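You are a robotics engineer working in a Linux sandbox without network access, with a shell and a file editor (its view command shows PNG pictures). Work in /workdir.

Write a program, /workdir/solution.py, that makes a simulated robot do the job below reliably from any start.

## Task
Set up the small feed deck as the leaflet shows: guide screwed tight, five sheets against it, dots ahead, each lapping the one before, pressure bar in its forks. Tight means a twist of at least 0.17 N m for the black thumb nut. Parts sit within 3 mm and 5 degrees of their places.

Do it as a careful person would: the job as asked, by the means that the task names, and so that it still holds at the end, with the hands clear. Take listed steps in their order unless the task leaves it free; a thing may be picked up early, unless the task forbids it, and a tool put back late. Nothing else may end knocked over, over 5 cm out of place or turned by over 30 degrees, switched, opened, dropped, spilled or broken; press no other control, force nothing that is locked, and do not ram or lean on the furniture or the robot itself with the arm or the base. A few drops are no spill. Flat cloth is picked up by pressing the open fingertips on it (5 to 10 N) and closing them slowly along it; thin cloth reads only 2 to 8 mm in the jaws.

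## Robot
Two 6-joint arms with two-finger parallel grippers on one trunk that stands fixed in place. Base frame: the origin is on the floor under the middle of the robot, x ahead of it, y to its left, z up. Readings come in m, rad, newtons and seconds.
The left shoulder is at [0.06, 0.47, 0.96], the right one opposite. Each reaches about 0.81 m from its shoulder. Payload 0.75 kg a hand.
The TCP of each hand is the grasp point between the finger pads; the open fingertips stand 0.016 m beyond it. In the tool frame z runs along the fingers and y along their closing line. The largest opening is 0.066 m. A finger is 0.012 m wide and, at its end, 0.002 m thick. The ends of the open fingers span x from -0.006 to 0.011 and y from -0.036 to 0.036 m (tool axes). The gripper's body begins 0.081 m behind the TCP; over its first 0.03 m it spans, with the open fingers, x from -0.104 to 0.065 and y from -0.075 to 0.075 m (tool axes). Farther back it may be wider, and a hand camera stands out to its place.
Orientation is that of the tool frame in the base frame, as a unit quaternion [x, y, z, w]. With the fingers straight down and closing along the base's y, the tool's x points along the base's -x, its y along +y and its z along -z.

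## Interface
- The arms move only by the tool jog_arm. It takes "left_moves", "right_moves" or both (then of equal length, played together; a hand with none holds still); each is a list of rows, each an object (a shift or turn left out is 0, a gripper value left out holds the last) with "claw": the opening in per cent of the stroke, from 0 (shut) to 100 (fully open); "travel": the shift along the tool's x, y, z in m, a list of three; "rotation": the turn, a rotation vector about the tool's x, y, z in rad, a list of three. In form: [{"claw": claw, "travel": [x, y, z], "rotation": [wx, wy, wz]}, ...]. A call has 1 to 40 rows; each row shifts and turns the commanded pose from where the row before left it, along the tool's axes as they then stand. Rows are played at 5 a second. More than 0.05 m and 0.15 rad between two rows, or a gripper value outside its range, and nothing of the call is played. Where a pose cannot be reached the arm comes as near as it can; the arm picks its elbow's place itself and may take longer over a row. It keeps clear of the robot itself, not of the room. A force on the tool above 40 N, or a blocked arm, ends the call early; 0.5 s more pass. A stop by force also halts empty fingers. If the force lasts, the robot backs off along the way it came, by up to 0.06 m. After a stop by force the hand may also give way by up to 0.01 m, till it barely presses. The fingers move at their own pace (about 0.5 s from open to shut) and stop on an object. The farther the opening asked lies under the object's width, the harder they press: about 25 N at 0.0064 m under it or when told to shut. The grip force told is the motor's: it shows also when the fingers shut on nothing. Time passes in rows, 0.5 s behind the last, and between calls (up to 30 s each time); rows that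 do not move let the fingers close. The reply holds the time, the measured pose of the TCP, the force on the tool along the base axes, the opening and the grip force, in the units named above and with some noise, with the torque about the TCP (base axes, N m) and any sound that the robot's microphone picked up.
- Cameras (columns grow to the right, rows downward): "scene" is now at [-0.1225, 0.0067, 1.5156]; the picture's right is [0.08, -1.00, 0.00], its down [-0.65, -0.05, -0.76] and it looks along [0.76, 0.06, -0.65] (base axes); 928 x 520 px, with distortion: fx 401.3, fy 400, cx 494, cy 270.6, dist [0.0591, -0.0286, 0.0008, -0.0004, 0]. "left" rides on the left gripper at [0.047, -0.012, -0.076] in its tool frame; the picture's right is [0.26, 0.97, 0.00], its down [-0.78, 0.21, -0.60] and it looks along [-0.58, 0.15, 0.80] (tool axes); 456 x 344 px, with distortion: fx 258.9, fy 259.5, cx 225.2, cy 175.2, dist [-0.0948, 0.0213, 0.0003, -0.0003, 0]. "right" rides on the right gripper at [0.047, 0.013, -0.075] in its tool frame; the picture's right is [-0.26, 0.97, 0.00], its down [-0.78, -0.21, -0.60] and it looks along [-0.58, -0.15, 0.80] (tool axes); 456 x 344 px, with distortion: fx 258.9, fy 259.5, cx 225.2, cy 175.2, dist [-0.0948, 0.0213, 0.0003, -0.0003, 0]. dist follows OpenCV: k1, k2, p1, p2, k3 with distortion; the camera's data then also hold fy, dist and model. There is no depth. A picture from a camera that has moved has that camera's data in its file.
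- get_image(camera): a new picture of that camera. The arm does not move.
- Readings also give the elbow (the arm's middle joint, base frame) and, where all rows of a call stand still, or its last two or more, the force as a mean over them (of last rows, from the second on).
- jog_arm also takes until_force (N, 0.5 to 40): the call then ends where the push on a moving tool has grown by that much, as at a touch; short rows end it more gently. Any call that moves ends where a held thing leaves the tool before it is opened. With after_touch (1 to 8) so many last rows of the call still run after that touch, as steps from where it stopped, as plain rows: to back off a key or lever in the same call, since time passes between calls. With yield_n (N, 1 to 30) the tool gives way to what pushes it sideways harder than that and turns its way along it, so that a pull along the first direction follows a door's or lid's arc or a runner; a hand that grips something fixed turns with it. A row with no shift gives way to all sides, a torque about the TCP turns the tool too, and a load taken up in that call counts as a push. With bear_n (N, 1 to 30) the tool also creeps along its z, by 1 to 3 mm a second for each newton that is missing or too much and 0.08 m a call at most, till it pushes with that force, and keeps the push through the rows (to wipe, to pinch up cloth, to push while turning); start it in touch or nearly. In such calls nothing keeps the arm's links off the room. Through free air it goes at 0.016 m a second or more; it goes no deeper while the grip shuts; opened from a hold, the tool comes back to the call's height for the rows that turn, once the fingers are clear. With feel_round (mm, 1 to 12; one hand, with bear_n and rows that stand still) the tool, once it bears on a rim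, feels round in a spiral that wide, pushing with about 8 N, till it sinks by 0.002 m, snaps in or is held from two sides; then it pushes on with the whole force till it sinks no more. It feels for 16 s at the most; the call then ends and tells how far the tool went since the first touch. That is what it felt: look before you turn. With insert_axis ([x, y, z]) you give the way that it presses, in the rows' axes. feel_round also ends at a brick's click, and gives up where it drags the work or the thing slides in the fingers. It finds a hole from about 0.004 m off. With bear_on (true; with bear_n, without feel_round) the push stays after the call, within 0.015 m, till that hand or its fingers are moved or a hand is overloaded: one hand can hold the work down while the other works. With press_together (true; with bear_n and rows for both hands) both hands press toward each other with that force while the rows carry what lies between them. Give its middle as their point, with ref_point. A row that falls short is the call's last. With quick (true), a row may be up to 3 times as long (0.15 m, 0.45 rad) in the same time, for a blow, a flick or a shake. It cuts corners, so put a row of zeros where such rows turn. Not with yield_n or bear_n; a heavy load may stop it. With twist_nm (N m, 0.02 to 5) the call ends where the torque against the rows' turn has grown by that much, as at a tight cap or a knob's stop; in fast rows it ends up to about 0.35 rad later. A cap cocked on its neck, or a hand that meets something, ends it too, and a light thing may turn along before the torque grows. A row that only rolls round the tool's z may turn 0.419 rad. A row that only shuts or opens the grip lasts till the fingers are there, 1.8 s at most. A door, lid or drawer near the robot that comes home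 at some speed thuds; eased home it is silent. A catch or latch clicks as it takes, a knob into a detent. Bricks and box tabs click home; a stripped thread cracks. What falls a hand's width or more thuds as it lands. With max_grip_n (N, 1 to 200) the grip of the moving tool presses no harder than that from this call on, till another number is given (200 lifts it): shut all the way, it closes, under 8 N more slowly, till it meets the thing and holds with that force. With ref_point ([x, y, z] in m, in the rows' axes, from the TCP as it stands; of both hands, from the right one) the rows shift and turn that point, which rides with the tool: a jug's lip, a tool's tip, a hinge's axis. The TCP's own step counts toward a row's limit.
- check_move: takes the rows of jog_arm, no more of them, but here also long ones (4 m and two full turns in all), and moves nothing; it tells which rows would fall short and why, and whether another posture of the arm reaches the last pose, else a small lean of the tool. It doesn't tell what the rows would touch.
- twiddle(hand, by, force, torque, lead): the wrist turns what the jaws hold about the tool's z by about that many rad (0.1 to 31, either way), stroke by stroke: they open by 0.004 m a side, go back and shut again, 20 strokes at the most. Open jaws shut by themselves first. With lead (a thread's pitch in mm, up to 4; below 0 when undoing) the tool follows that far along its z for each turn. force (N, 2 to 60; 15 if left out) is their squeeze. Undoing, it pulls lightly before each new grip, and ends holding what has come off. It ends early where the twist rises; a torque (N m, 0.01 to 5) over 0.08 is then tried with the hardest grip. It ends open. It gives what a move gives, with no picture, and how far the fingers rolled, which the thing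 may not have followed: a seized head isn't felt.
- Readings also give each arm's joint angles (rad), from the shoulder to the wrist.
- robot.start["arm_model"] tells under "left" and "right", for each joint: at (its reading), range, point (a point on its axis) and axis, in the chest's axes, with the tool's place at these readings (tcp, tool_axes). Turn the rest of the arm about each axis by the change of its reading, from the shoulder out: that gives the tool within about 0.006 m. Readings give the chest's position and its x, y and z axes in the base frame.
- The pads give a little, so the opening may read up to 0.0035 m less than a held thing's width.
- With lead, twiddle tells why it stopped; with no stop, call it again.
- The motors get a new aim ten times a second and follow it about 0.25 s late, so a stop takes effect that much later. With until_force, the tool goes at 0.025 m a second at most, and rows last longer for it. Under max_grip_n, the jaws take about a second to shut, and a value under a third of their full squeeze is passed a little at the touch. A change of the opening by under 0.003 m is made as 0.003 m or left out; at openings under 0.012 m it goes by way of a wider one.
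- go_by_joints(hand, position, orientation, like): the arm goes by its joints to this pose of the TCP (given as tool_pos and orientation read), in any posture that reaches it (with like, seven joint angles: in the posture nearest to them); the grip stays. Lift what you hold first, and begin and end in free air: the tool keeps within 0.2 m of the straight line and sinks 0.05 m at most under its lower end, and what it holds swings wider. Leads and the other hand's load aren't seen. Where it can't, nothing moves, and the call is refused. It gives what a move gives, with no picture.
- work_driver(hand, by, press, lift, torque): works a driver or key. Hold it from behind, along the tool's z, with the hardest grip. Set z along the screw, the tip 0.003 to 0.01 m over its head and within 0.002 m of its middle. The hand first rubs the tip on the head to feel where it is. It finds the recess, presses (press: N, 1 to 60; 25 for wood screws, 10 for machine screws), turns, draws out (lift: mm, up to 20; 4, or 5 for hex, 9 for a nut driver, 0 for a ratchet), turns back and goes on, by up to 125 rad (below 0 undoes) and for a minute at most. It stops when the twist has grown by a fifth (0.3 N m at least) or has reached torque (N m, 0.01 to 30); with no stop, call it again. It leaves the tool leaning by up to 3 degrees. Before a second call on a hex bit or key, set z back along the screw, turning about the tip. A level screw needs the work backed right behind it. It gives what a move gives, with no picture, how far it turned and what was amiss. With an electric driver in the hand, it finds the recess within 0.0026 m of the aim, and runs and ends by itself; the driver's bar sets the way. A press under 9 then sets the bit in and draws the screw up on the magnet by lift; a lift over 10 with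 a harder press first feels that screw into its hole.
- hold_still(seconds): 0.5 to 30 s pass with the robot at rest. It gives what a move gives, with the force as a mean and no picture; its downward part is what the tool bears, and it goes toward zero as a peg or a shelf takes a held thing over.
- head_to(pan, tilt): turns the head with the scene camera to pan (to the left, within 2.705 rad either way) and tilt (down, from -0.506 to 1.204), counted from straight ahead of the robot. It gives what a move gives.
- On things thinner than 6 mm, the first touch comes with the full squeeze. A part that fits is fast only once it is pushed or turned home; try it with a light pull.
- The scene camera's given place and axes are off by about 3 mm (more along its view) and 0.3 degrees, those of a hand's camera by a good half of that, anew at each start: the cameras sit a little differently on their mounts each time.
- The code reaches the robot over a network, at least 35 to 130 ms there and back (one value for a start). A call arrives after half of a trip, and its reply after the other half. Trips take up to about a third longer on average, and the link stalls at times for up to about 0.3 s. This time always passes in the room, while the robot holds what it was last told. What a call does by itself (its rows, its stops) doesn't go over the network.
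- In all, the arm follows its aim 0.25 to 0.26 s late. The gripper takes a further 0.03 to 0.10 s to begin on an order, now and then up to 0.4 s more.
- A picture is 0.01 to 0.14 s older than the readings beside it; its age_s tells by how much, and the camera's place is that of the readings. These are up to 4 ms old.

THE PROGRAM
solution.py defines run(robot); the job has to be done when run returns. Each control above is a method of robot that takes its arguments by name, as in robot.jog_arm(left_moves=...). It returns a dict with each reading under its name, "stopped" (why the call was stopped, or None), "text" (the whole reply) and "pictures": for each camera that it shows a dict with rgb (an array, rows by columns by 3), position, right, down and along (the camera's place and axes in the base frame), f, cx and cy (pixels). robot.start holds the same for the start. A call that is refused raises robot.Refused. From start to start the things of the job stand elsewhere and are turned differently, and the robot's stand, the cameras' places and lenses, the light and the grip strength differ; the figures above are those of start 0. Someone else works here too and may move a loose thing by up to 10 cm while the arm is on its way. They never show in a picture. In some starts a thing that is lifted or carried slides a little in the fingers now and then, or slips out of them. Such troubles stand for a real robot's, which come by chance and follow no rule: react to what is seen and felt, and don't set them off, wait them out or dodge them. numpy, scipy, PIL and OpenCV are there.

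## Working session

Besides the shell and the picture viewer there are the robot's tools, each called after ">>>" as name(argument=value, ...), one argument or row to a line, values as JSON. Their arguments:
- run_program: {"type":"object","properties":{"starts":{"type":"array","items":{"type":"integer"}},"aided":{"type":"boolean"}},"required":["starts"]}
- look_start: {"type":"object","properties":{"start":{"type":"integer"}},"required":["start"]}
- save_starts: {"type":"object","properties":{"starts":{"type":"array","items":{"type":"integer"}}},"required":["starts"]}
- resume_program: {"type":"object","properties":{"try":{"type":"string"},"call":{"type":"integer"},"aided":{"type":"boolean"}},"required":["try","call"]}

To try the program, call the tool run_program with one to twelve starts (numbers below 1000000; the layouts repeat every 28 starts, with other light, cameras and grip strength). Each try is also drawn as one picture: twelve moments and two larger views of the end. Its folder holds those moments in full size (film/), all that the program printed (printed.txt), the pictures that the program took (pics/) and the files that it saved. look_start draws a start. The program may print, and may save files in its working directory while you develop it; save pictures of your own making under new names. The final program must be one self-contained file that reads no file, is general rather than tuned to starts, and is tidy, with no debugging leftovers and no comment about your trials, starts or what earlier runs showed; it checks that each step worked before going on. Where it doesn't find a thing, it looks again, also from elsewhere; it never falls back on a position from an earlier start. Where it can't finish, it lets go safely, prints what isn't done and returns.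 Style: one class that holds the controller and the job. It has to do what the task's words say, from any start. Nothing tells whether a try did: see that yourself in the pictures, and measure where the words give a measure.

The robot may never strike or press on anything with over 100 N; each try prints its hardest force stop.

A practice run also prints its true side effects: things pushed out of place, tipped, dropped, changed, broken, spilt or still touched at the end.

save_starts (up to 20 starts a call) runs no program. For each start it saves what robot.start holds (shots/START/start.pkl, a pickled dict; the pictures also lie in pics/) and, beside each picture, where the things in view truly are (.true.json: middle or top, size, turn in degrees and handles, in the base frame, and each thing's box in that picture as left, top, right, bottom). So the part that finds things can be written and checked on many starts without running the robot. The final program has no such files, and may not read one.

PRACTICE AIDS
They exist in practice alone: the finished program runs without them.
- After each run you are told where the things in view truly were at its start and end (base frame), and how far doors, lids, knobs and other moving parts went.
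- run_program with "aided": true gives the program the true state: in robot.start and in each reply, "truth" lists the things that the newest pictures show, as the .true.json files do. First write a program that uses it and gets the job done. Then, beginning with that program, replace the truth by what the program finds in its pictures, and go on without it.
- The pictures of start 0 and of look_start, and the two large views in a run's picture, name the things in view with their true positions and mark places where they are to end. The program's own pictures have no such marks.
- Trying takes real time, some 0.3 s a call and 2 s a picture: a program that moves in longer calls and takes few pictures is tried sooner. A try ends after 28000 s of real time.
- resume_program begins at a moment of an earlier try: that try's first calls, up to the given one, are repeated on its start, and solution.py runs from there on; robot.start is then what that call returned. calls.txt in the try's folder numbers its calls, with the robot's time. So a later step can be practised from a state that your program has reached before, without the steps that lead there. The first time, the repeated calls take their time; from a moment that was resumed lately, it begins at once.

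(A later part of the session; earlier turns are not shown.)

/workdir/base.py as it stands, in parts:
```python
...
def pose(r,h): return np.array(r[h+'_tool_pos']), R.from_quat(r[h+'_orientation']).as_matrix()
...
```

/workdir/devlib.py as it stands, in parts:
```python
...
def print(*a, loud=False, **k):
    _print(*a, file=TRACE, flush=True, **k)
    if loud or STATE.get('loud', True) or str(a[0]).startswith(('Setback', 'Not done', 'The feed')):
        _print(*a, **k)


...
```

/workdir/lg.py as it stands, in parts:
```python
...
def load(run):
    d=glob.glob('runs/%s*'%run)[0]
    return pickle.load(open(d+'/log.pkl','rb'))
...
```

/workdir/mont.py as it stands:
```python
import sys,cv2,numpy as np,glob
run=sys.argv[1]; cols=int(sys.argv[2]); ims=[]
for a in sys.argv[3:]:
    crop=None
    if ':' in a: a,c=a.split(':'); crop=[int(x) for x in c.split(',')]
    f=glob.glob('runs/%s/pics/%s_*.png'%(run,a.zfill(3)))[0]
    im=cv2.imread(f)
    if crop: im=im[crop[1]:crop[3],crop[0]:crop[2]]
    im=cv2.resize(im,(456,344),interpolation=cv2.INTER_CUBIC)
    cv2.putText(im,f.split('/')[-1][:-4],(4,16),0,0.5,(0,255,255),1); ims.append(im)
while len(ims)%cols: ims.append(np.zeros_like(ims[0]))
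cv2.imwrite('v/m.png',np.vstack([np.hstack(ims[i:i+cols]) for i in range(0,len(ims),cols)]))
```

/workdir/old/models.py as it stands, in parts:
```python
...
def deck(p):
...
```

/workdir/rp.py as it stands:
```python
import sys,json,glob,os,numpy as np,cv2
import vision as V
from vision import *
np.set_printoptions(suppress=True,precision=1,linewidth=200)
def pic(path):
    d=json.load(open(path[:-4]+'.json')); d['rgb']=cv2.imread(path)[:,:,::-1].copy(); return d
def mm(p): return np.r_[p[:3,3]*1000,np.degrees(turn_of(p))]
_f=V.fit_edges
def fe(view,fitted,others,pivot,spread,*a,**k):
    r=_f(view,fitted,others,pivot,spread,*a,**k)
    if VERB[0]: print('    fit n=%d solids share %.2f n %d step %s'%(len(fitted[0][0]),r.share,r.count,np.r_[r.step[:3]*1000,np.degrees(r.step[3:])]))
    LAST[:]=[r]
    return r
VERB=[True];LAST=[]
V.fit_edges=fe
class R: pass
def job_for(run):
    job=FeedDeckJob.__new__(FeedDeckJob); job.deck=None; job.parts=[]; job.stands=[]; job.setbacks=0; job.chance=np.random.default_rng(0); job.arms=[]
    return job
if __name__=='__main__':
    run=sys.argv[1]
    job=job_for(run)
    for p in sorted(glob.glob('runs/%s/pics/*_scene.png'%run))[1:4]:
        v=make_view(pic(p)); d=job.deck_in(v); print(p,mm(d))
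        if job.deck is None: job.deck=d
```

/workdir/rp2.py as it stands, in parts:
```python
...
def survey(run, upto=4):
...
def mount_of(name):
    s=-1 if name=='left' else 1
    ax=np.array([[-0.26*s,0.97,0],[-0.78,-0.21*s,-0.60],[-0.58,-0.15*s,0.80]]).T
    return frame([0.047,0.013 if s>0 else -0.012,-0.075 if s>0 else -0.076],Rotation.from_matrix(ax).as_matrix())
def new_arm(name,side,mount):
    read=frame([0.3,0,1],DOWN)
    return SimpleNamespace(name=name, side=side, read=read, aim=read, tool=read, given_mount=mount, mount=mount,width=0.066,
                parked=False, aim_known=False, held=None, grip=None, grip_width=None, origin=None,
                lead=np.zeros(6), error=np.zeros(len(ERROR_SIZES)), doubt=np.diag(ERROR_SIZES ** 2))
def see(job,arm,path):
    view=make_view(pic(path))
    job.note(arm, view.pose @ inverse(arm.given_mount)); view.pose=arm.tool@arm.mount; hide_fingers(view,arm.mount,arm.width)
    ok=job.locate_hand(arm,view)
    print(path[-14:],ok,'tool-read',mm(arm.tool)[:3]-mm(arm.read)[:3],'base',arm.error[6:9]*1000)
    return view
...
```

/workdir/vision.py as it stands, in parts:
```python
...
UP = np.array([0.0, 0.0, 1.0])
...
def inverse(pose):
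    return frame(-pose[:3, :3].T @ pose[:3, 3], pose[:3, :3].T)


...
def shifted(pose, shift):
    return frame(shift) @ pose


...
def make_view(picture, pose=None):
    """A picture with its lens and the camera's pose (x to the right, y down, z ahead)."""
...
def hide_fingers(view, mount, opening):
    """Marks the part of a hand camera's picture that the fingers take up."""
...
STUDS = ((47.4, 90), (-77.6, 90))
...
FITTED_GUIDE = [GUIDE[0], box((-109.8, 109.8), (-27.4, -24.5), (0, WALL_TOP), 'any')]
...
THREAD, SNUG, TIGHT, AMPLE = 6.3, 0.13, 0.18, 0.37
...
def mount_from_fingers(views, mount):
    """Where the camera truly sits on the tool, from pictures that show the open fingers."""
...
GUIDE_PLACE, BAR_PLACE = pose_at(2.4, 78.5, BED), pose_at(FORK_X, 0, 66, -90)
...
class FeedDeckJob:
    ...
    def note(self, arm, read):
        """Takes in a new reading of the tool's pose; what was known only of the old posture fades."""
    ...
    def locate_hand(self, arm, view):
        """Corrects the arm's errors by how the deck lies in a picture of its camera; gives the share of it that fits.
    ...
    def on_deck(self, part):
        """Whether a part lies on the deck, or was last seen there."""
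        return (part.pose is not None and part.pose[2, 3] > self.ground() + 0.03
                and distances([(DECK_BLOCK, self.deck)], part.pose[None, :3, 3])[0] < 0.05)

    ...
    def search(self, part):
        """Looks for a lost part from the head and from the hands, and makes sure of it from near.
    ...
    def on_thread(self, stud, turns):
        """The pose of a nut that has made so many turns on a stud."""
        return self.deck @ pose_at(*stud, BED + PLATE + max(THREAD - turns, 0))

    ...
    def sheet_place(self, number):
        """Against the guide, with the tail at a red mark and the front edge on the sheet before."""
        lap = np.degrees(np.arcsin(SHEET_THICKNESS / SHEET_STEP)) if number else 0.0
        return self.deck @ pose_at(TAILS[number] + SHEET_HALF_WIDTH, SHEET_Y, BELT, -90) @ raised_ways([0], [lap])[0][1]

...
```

View /workdir/v/m.png

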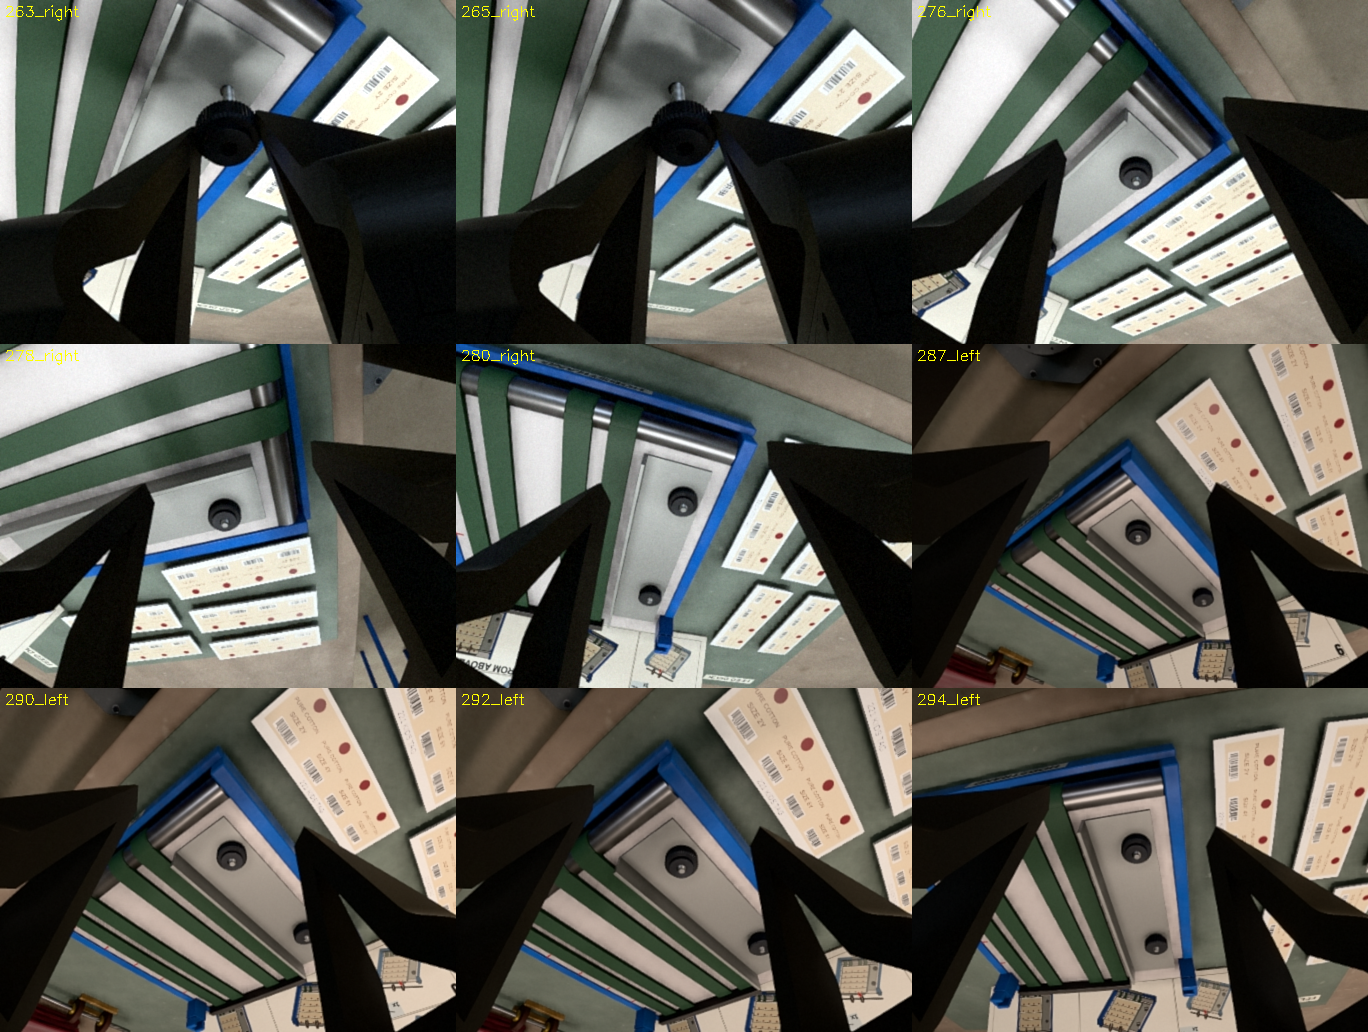

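View /workdir/runs/068_start163/film.png

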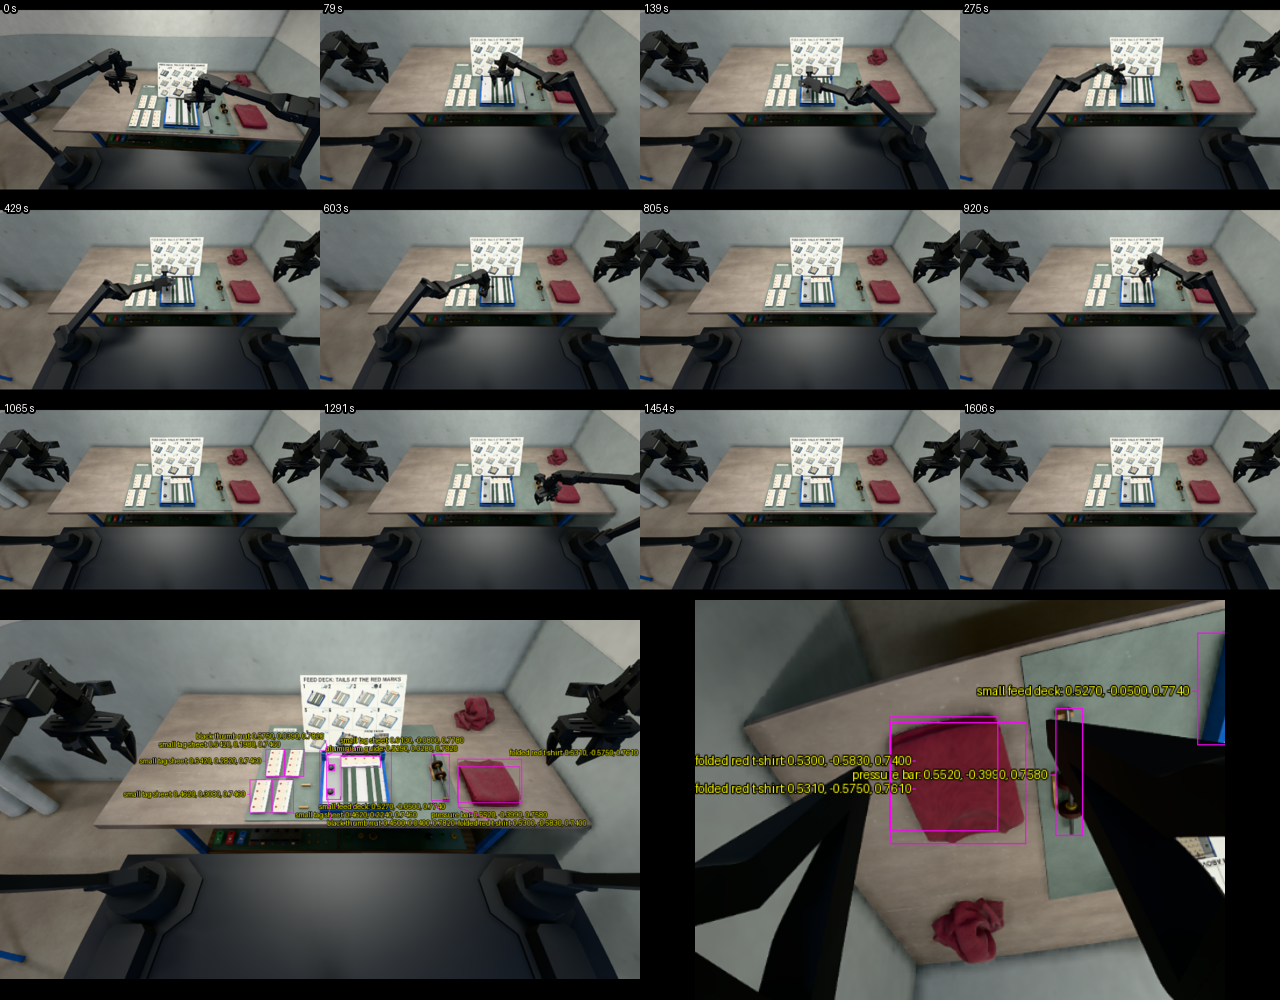

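View /workdir/runs/068_start169/film.png

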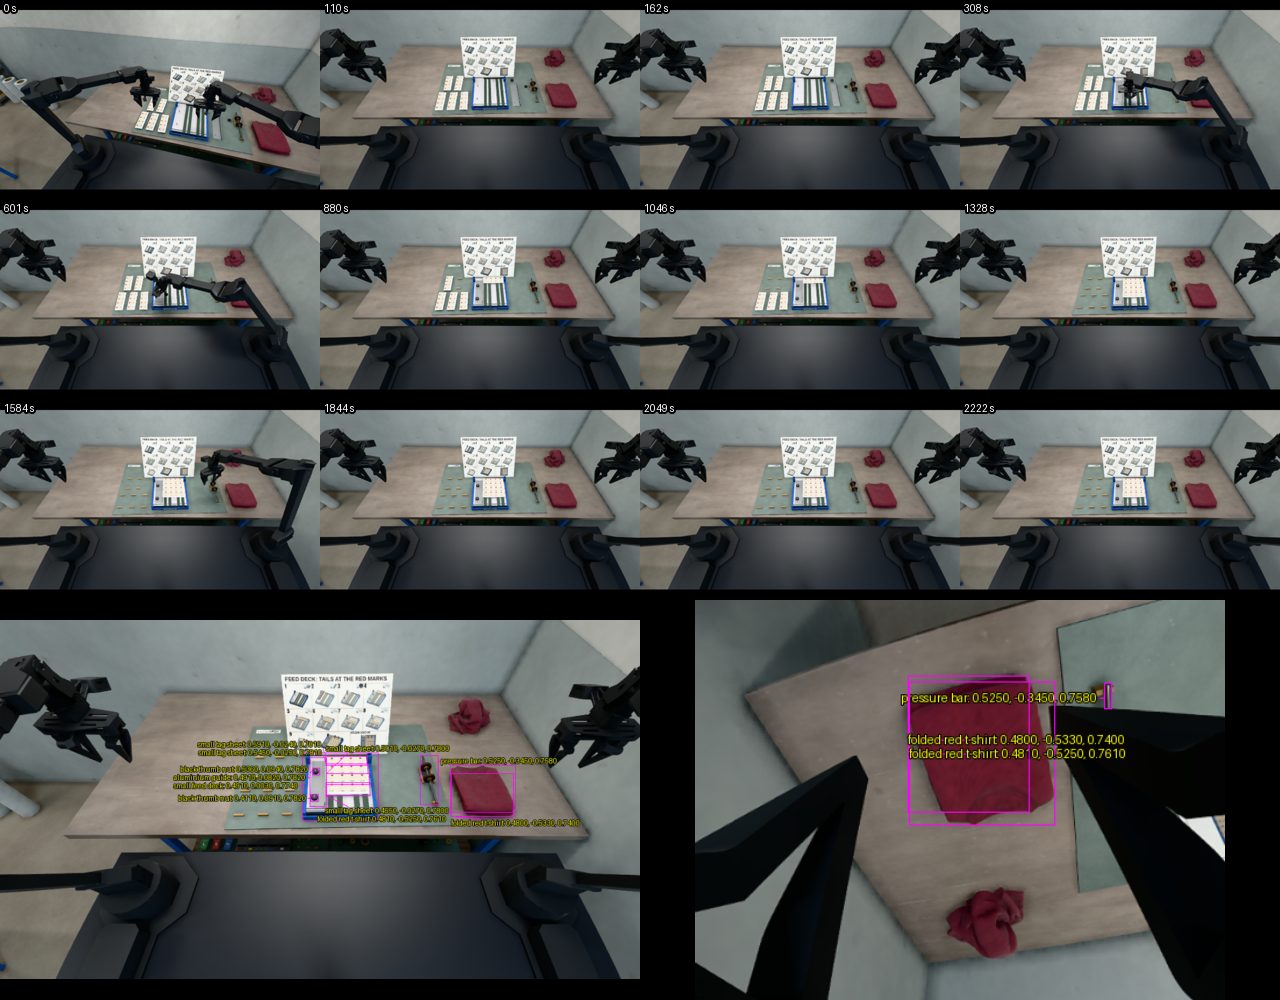

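```bash
cd /workdir && for r in 068_start163 068_start169; do echo; echo $r; ls runs/$r/pics | grep png | sed 's/.png//; s/_left/L/; s/_right/R/; s/_scene/S/' | tr '\n' ' '; done
```

```text
068_start163
000L 000R 000S 010S 014L 017L 021L 024L 030R 033R 037R 040R 044S 047R 049R 054R 056R 066R 095R 098R 102R 104R 113R 115R 130R 134L 240L 243R 245R 251S 253S 255R 257R 259R 261R 266R 268R 281R 285L 342L 345L 348L 350L 359L 373R 377R 379R 390S 392S 394R 396R 398R 400R 417S 419S 421R 424R 426R 428R 444S 446S 448R 451R 453R 455R 473S 475S 477R 480R 482R 485L 487L 490R 492R 496S 498S 500R 503R 505R 508L 510L 513R 515R 519S 521S 523R 525R 528S 530S 532R 534R 537S 539S 541R 543R 
068_start169
000L 000R 000S 010S 014L 017L 021L 024L 030R 033R 037R 040R 043R 045R 047R 063S 065S 068R 070R 073R 075R 081R 098S 100R 106S 108S 110R 113R 115R 117R 124R 144L 148L 150L 161L 187L 191R 194R 196R 202R 215L 219L 221L 227L 229L 241L 243L 350L 353R 356R 358R 363R 365R 377L 379L 437L 440L 446L 448L 453L 463S 465S 467L 469L 471L 473L 475L 482L 487L 495L 497L 500S 502R 504R 506R 522R 525S 527R 529R 531R 536R 538R 543R 550R 563R 565R 569L 572L 574L 582L 586L 593L 595L 598L 600L 606L 613L 620L 622L 624L 626L 631L 638L 648L 651S 653S 655L 659R 661R 664L 666L 669R 671R 674R 676R 679S 681S 683L 687R 689R 692L 694L 697R 699R 703S 705S 707L 710R 713R 716L 718L 721R 723R 726S 728S 730L 733R 735R 739L 741L 744R 746R 749S 751S 753L 756R 758R 761R 763R 766L 768L 771R 773R 776S 778S 780L 783R 785R 788L 791L 794R 796R 
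```

```bash
cd /workdir && python3 mont.py 068_start163 3 379 392:380,170,608,342 394 396 398 400 421 428 455; cp v/m.png v/m1.png; python3 mont.py 068_start169 3 453 465:380,170,608,342 467 475 482 487 495 497 502 506 522 527
```

```text
(no output)
```

View /workdir/v/m1.png

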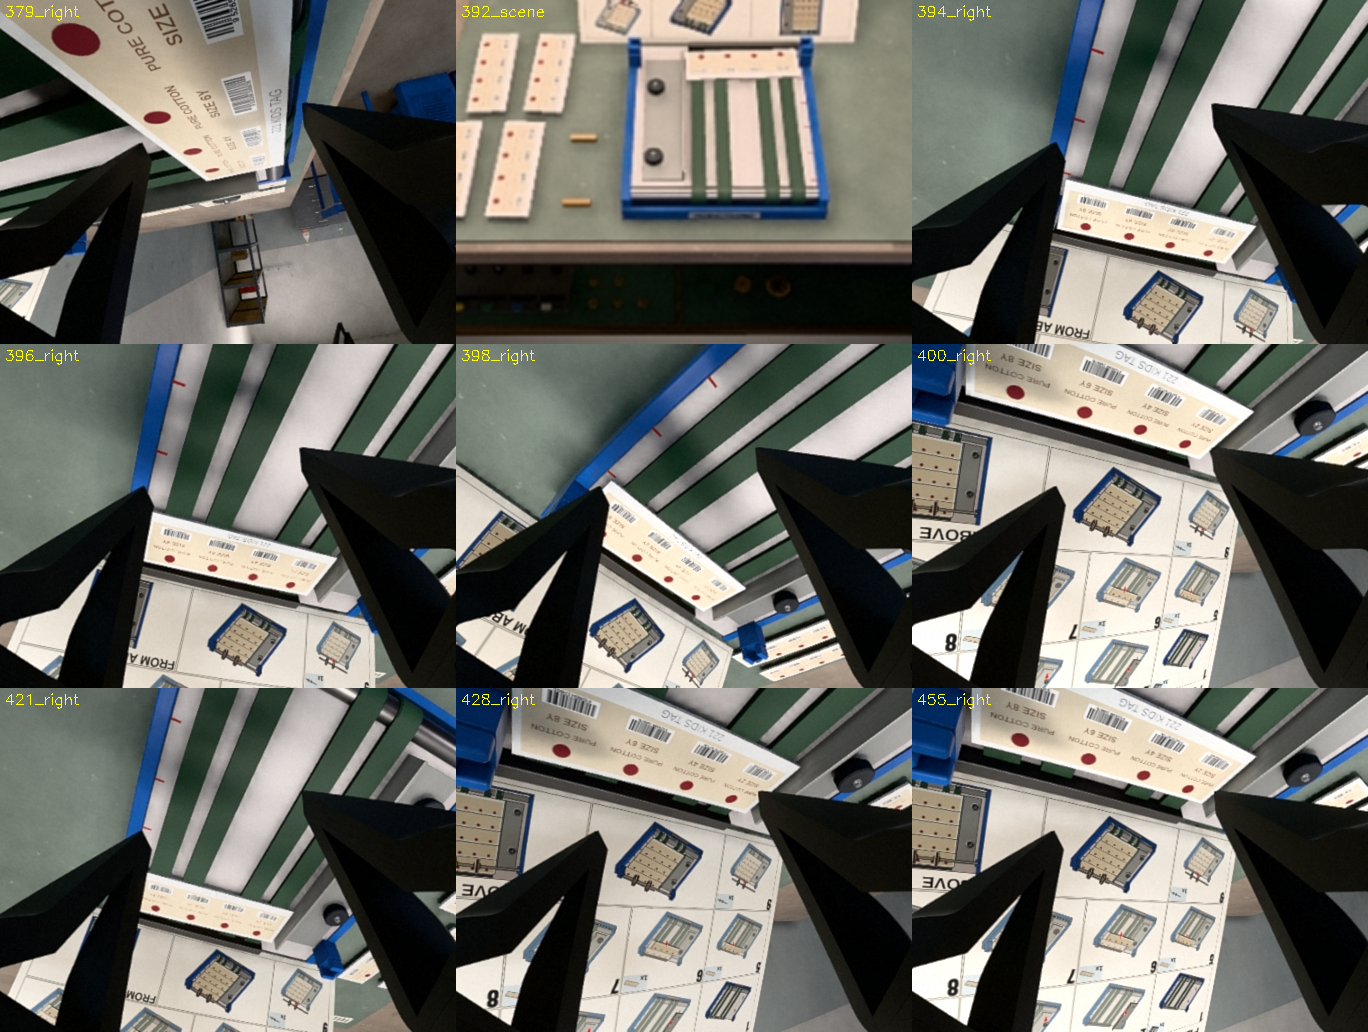

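View /workdir/v/m.png

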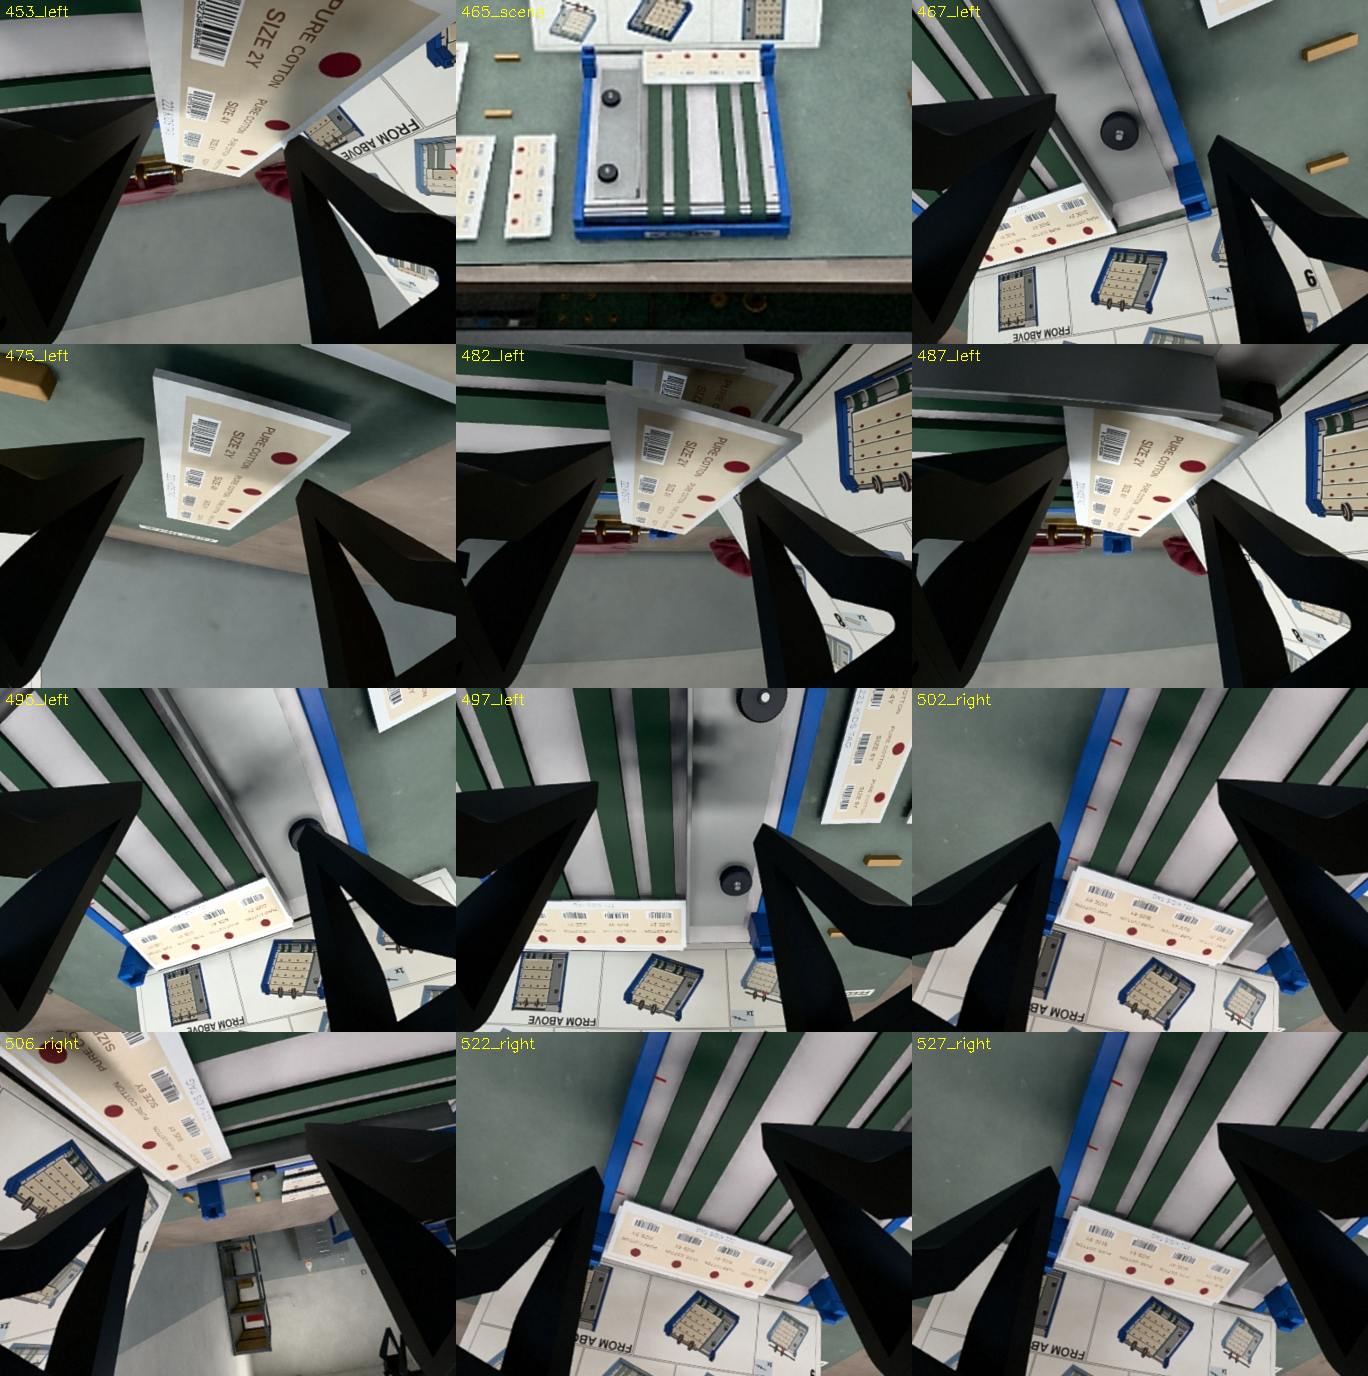

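```bash
cd /workdir && python3 mont.py 068_start169 3 440 446 448 469 471 473; cat fa.py | head -40
```

```text
from rp2 import *
import rp
def final_job(run):
    job=survey(run); VERB[0]=False
    job.arms=[]
    for name,side in (('left',-1),('right',1)):
        files=sorted(glob.glob('runs/%s/pics/*_%s.png'%(run,name)))[1:]
        arm=new_arm(name,side,mount_of(name)); job.arms.append(arm)
        shots=[make_view(pic(f)) for f in files[:4]]
        arm.mount=mount_from_fingers(shots,arm.given_mount)
        for view in shots:
            job.note(arm, view.pose @ inverse(arm.given_mount)); view.pose=arm.tool@arm.mount; hide_fingers(view,arm.mount,arm.width); job.locate_hand(arm,view)
    k=lambda n:[p for p in job.parts if p.kind.name==n]
    for i,p in enumerate(k('sheet')): p.pose,p.task,p.placed,p.lost=job.sheet_place(i),i,True,False
    for p,s in zip(k('nut'),STUDS): p.pose,p.landmark,p.lost=job.on_thread(s,THREAD),True,False
    g=k('guide')[0]; g.pose,g.solids=job.deck@GUIDE_PLACE,FITTED_GUIDE
    k('bar')[0].pose=job.deck@BAR_PLACE
    return job
if __name__=='__main__':
    job=final_job('066_start149'); arm=job.arms[1]
    for f in ('526','528'): view=see(job,arm,'runs/066_start149/pics/%s_right.png'%f)
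    VERB[0]=True
    s=job.part_of(0); print(job.recognise(s,view),mm(inverse(job.deck)@s.pose))
```

View /workdir/v/m.png

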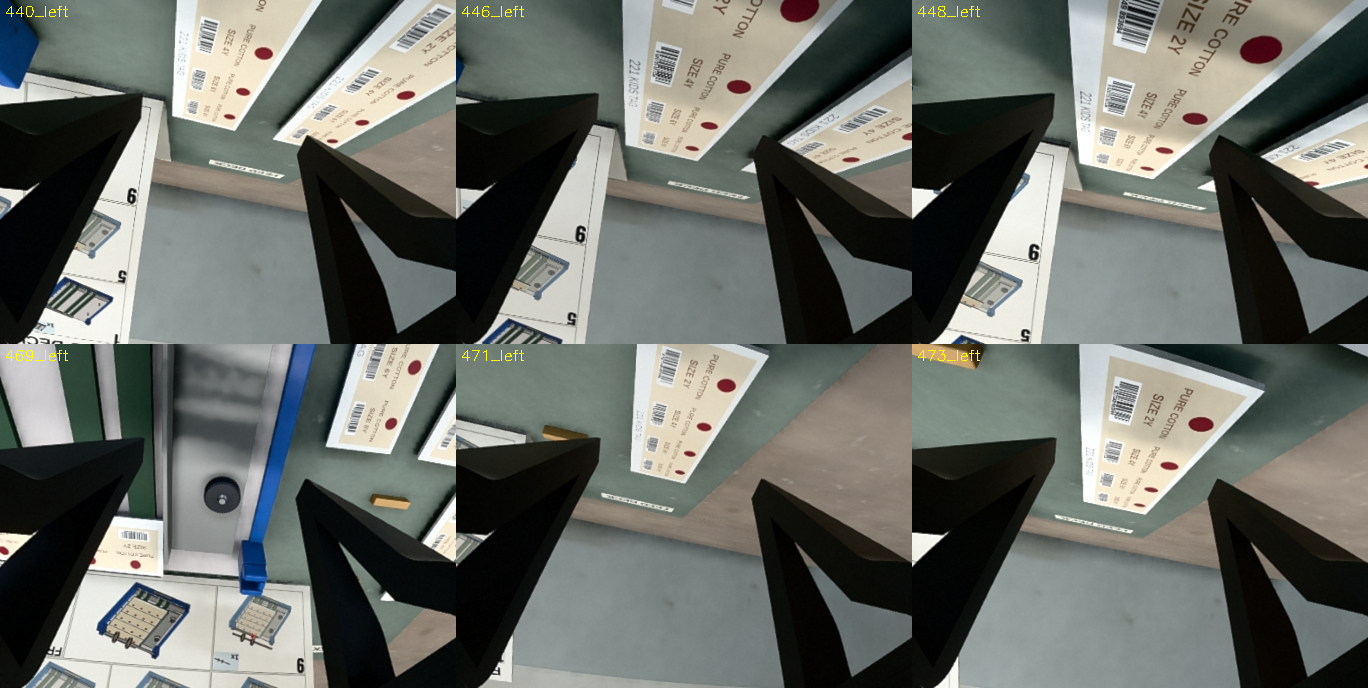

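```bash
cd /workdir && cat > r169.py <<'EOF'
from rp2 import *
run='068_start169'; P='runs/%s/pics/'%run
def mid_job(run):
    job=survey(run); VERB[0]=False
    job.arms=[]
    for name,side in (('left',-1),('right',1)):
        files=sorted(glob.glob('runs/%s/pics/*_%s.png'%(run,name)))[1:]
        arm=new_arm(name,side,mount_of(name)); job.arms.append(arm)
        shots=[make_view(pic(f)) for f in files[:4]]
        arm.mount=mount_from_fingers(shots,arm.given_mount)
        for view in shots:
            job.note(arm, view.pose @ inverse(arm.given_mount)); view.pose=arm.tool@arm.mount; hide_fingers(view,arm.mount,arm.width); job.locate_hand(arm,view)
    k=lambda n:[p for p in job.parts if p.kind.name==n]
    for p,s in zip(k('nut'),STUDS): p.pose,p.landmark,p.lost=job.on_thread(s,THREAD),True,False
    g=k('guide')[0]; g.pose,g.solids=job.deck@GUIDE_PLACE,FITTED_GUIDE
    return job,k
if __name__=='__main__':
    job,k=mid_job(run)
    s=min(k('sheet'),key=lambda p:np.linalg.norm(p.pose[:2,3]-[0.6,0.254]))
    s.goal=job.sheet_place(0); s.pose=shifted(s.goal,0.01*UP); s.lost=True
    head=make_view(pic(P+'465_scene.png'))
    job.overview=lambda *a:head
    seq=iter(['467_left','469_left'])
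    def observe(point,height=0.125,swing=0.0):
        f=next(seq); print('observe',f,(point*1000),height,swing); VERB[0]=False
        v=see(job,job.arms[0],P+f+'.png'); VERB[0]=True; return v
    job.observe=observe
    VERB[0]=True
    _sp=job.spot
    def spot(part,view,guesses,least):
        for g in guesses: print('  guess',mm(inverse(job.deck)@g))
        r=_sp(part,view,guesses,least); print(' spot',r,mm(inverse(job.deck)@part.pose)); return r
    job.spot=spot
    job.search(s); print(mm(inverse(job.deck)@s.pose), job.on_deck(s))
EOF
python3 r169.py 2>&1 | tail -80
```

```text
  guess [100.3 -29.8  51.1   0.    0.  -90. ]
  guess [100.3 -29.8  41.1   0.    0.  -90. ]
  guess [ 177.6 -135.6    8.8    0.     0.   -58. ]
  guess [ 173.6 -111.9    8.8    0.     0.   -62. ]
  guess [ 167.4   10.8    8.8   -0.    -0.  -122. ]
  guess [ 177.7   43.6    8.8   -0.    -0.  -134. ]
  guess [106.4 -30.1  45.2   7.5  -7.5 -89.8]
  guess [100.3 -29.8  41.1   0.    0.  -90. ]
  guess [ 149.  -130.4   35.2  -21.9   34.1  -63.4]
  guess [ 142.5 -107.2   37.6  -24.2   37.7  -62.7]
  guess [ 129.2   10.8   44.5  -47.9   28.3 -110.7]
  guess [ 146.5   42.2   37.6  -36.9   16.2 -127.6]
    fit n=5 solids share 0.66 n 333 step [-1.4 -1.7  0.8 -0.3 -1.5 -0. ]
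    fit n=5 solids share 0.35 n 141 step [ 5.2 -2.7  1.7 -0.1 -0.4  0.7]
    fit n=5 solids share 0.00 n 0 step [ 0.  0.  0. -0.  0.  0.]
    fit n=5 solids share 0.13 n 8 step [ 3.7  1.7  0.9 -0.1  0.   1.6]
    fit n=5 solids share 0.00 n 0 step [0. 0. 0. 0. 0. 0.]
    fit n=5 solids share 0.00 n 0 step [0. 0. 0. 0. 0. 0.]
    fit n=5 solids share 0.93 n 349 step [-0.5 -2.1  0.7 -0.3 -0.1 -0.3]
    fit n=5 solids share 0.35 n 141 step [ 5.2 -2.7  1.7 -0.1 -0.4  0.7]
    fit n=5 solids share 0.48 n 51 step [-2.7 -1.  -0.8 -1.5 12.3  0.9]
    fit n=5 solids share 0.34 n 36 step [ 2.5  0.1  0.7 -2.8  1.3  0.9]
    fit n=5 solids share 0.10 n 16 step [ 2.8 -0.1  0.8  0.2 -1.5  0.1]
    fit n=5 solids share 0.11 n 8 step [ 2.1 -0.3  0.6 -1.1  4.6  0.4]
    fit n=5 solids share 0.35 n 117 step [ 1.2 -0.2  0.3 -0.2 -3.5  0.1]
    fit n=5 solids share 0.57 n 228 step [ 0.1  0.4 -0.1  0.7  0.3  0.8]
    fit n=5 solids share 0.61 n 219 step [ 0.3  0.6 -0.   0.6 -1.2  0.1]
    fit n=5 solids share 0.80 n 348 step [ 0.  -0.2  0.  -0.  -0.   0.3]
 spot True [105.8 -32.2  45.9   7.3  -7.8 -90. ]
observe 467_left [598.2 -21.8 791.8] 0.125 0
s/467_left.png 0.6546052631578947 tool-read [ 1.7  6.7 11.5] base [2.5 7.1 8.2]
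  guess [105.8 -32.2  45.9   7.3  -7.8 -90. ]
  guess [105.8 -32.2  45.9   7.5  -7.6 -87. ]
    fit n=5 solids share 0.94 n 284 step [-0.7  0.6 -0.4  0.6  0.5  0.1]
    fit n=5 solids share 0.93 n 284 step [-0.8  0.7 -0.2  0.7  0.7 -2.7]
    fit n=5 solids share 0.51 n 126 step [ 0.2 -0.  -0.4 -0.5 -0.5 -0.5]
    fit n=5 solids share 0.77 n 187 step [ 0.2 -0.3 -0.3 -0.2 -0.3 -0.2]
    fit n=5 solids share 0.68 n 266 step [ 0.  -0.  -0.   0.  -0.1  0. ]
    fit n=5 solids share 0.97 n 295 step [ 0.1  0.   0.1  0.1 -0.1 -0.2]
 spot True [105.8 -32.2  45.    7.1  -7.  -90.1]
[105.8 -32.2  45.    7.1  -7.  -90.1] True
```

```bash
cd /workdir && python3 - <<'EOF'
import json,glob,numpy as np
np.set_printoptions(suppress=True,precision=3)
for n in '448 453 467 469 471 495 497 502'.split():
    f=glob.glob('runs/068_start169/pics/%s_*.json'%n)[0]; d=json.load(open(f)); p=np.array(d['position']); a=np.array(d['along'])
    print(n,p,a,'aim at z=.78',p+a*(0.78-p[2])/a[2], d.get('time_s'))
EOF
ls runs/068_start169/pics/*.png | grep -v 000_ | grep -n -E '/(448|453|463|465|467|469|471)_'; grep get_image runs/068_start169/calls.txt | sed -n '52,62p'; sed -n '395,425p' runs/068_start169/calls.txt | tr '\n' ';'
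```

```text
448 [0.498 0.236 0.792] [ 0.971  0.073 -0.228] aim at z=.78 [0.551 0.24  0.78 ] None
453 [0.557 0.069 0.854] [ 0.197 -0.956 -0.216] aim at z=.78 [ 0.624 -0.259  0.78 ] None
467 [0.466 0.13  0.934] [ 0.568 -0.216 -0.794] aim at z=.78 [0.576 0.088 0.78 ] None
469 [0.441 0.08  0.931] [ 0.622  0.084 -0.778] aim at z=.78 [0.562 0.096 0.78 ] None
471 [0.44  0.315 0.84 ] [ 0.966  0.134 -0.219] aim at z=.78 [0.706 0.352 0.78 ] None
495 [0.424 0.085 0.939] [ 0.541 -0.286 -0.791] aim at z=.78 [0.533 0.027 0.78 ] None
497 [0.402 0.047 0.934] [ 0.622  0.003 -0.783] aim at z=.78 [0.524 0.047 0.78 ] None
502 [ 0.445 -0.114  0.931] [ 0.533  0.227 -0.815] aim at z=.78 [ 0.543 -0.072  0.78 ] None
56:runs/068_start169/pics/448_left.png
57:runs/068_start169/pics/453_left.png
58:runs/068_start169/pics/463_scene.png
59:runs/068_start169/pics/465_scene.png
60:runs/068_start169/pics/467_left.png
61:runs/068_start169/pics/469_left.png
62:runs/068_start169/pics/471_left.png
341 629.4 s get_image
394 819.7 s get_image
396 845.0 s get_image
402 850.2 s get_image
404 851.7 s get_image
409 861.0 s get_image
419 875.8 s get_image
421 880.1 s get_image
423 886.6 s get_image
425 889.3 s get_image
427 913.7 s get_image
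395 844.9 s jog_arm;396 845.0 s get_image;397 846.7 s jog_arm;398 847.7 s jog_arm;399 848.5 s jog_arm;400 849.2 s jog_arm;401 850.2 s jog_arm;402 850.2 s get_image;403 851.7 s jog_arm;404 851.7 s get_image;405 852.5 s jog_arm;406 854.3 s jog_arm;407 855.6 s jog_arm;408 860.9 s jog_arm;409 861.0 s get_image;410 862.6 s jog_arm;411 863.4 s jog_arm;412 864.5 s jog_arm;413 865.7 s jog_arm;414 867.7 s jog_arm;415 868.5 s jog_arm;416 869.3 s go_by_joints;417 874.6 s jog_arm;418 875.7 s head_to;419 875.8 s get_image;420 880.1 s head_to;421 880.1 s get_image;422 886.5 s jog_arm;423 886.6 s get_image;424 889.3 s jog_arm;425 889.3 s get_image;
```

```bash
cd /workdir; python3 mont.py 068_start160 4 209:130,80,358,252 214:130,80,358,252 227:130,80,358,252 229:130,80,358,252 234:130,80,358,252 251:130,80,358,252 253:130,80,358,252 258:130,80,358,252; cat e28.py
```

```text
ATTEMPTS = 6
REPEATS = 4


def dev_run(robot):
    job = FeedDeckJob(robot)
    STATE['job'] = job
    job.attempt(job.survey)
    rng = np.random.default_rng()
    layer = 0
    for k in range(5):
        place = job.sheet_place(layer)
        try:
            job.setbacks = 0
            sheet = job.part_for(layer, KINDS.sheet, place)
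            here = ondeck(job, sheet.pose)
            for _ in range(3):
                plan = job.plan(sheet, place)
                if job.pick(sheet, plan):
                    break
            arm = plan.arm
            for _ in range(200):
                if k % 2:
                    spot = (here[0] + rng.uniform(-25, 25), rng.uniform(138, 178), 62, rng.uniform(-35, 5))
                else:
                    spot = (here[0] + rng.uniform(-20, 20), here[1] + rng.choice([-1, 1]) * rng.uniform(15, 45), 50, rng.uniform(-15, 15))
                tool = job.deck @ pose_at(*spot) @ arm.grip
                if strain(arm, tool) < np.inf and job.clear(tool, FULL_OPENING, sheet, sheet.pose):
                    break
            job.travel(arm, tool)
            arm.held = None
            job.set_opening(arm, FULL_OPENING)
            sheet.lost = True
            robot.hold_still(seconds=1.0)
        except RuntimeError as e:
            print('setup', e, loud=True)
            job.attempt(job.free_hands)
            spot = (0, 0, 0, 0)
            if not job.part_of(layer):
                continue
            sheet = job.part_of(layer)
        job.overview()
        T = truth_of(job, 'sheet', sheet.pose[:3, 3])[0]
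        lay = 'k%d at %s yaw %.0f tilt %.0f' % (k, (carry(inverse(job.deck), T['centre']) * 1000).round().tolist(), T['yaw'], T['tilt'])
        print('#### ' + lay)
        checkpoint(job, str(k))
        others = [p for p in job.parts if p.kind is KINDS.sheet and p.task is None]
        for p in others:
            p.task = 'keep'
        STATE['why'] = []
        ok = job.attempt(job.lay, layer)
        for p in others:
            p.task = None
        print(lay, 'OK' if ok else 'FAILED', ''.join(STATE['why']), loud=True)
        if ok:
            layer += 1
        else:
            job.attempt(job.free_hands)
            sheet.task = 'failed'
    job.attempt(job.withdraw)


_print0 = print


def print(*a, loud=False, **k):
    s = str(a[0])
    if s.startswith('Setback'):
        STATE.setdefault('why', []).append(next((c for key, c in (('no hand', 'P'), ('slipped', 's'), ('not found', 'F'), ('between', 'b'), ('not where', 'w'), ('no longer', 'u'), ('not lie', 'l'), ('stopped', 'X'), ('get where', 'g')) if key in s), '?'))
        return _print(*a, file=TRACE, flush=True)
    _print0(*a, loud=loud, **k)
```

View /workdir/v/m.png

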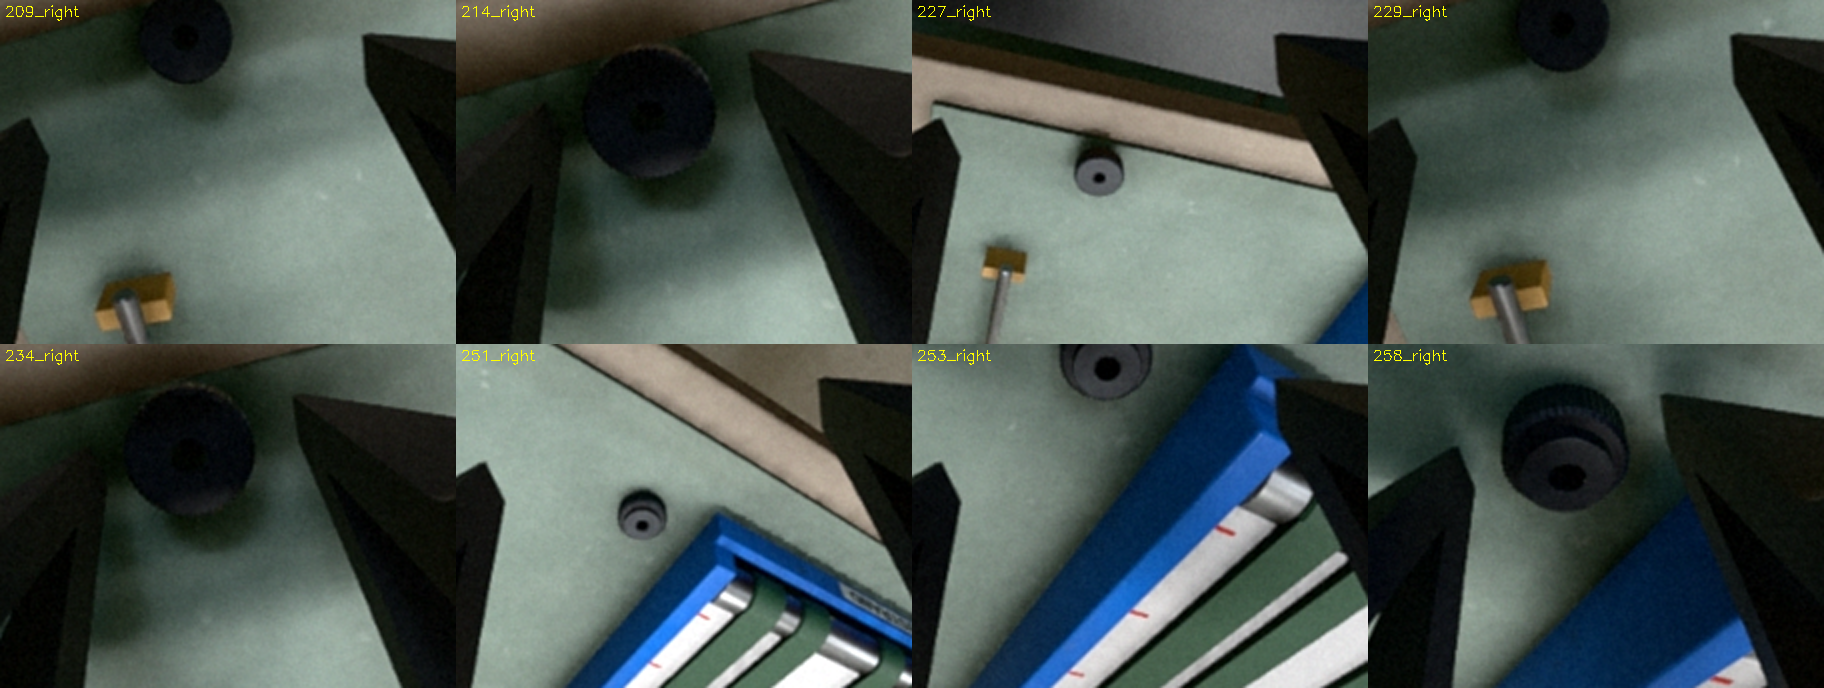

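```bash
cd /workdir && python3 mont.py 068_start160 4 377 387 389 391 410 412 414 416
```

```text
(no output)
```

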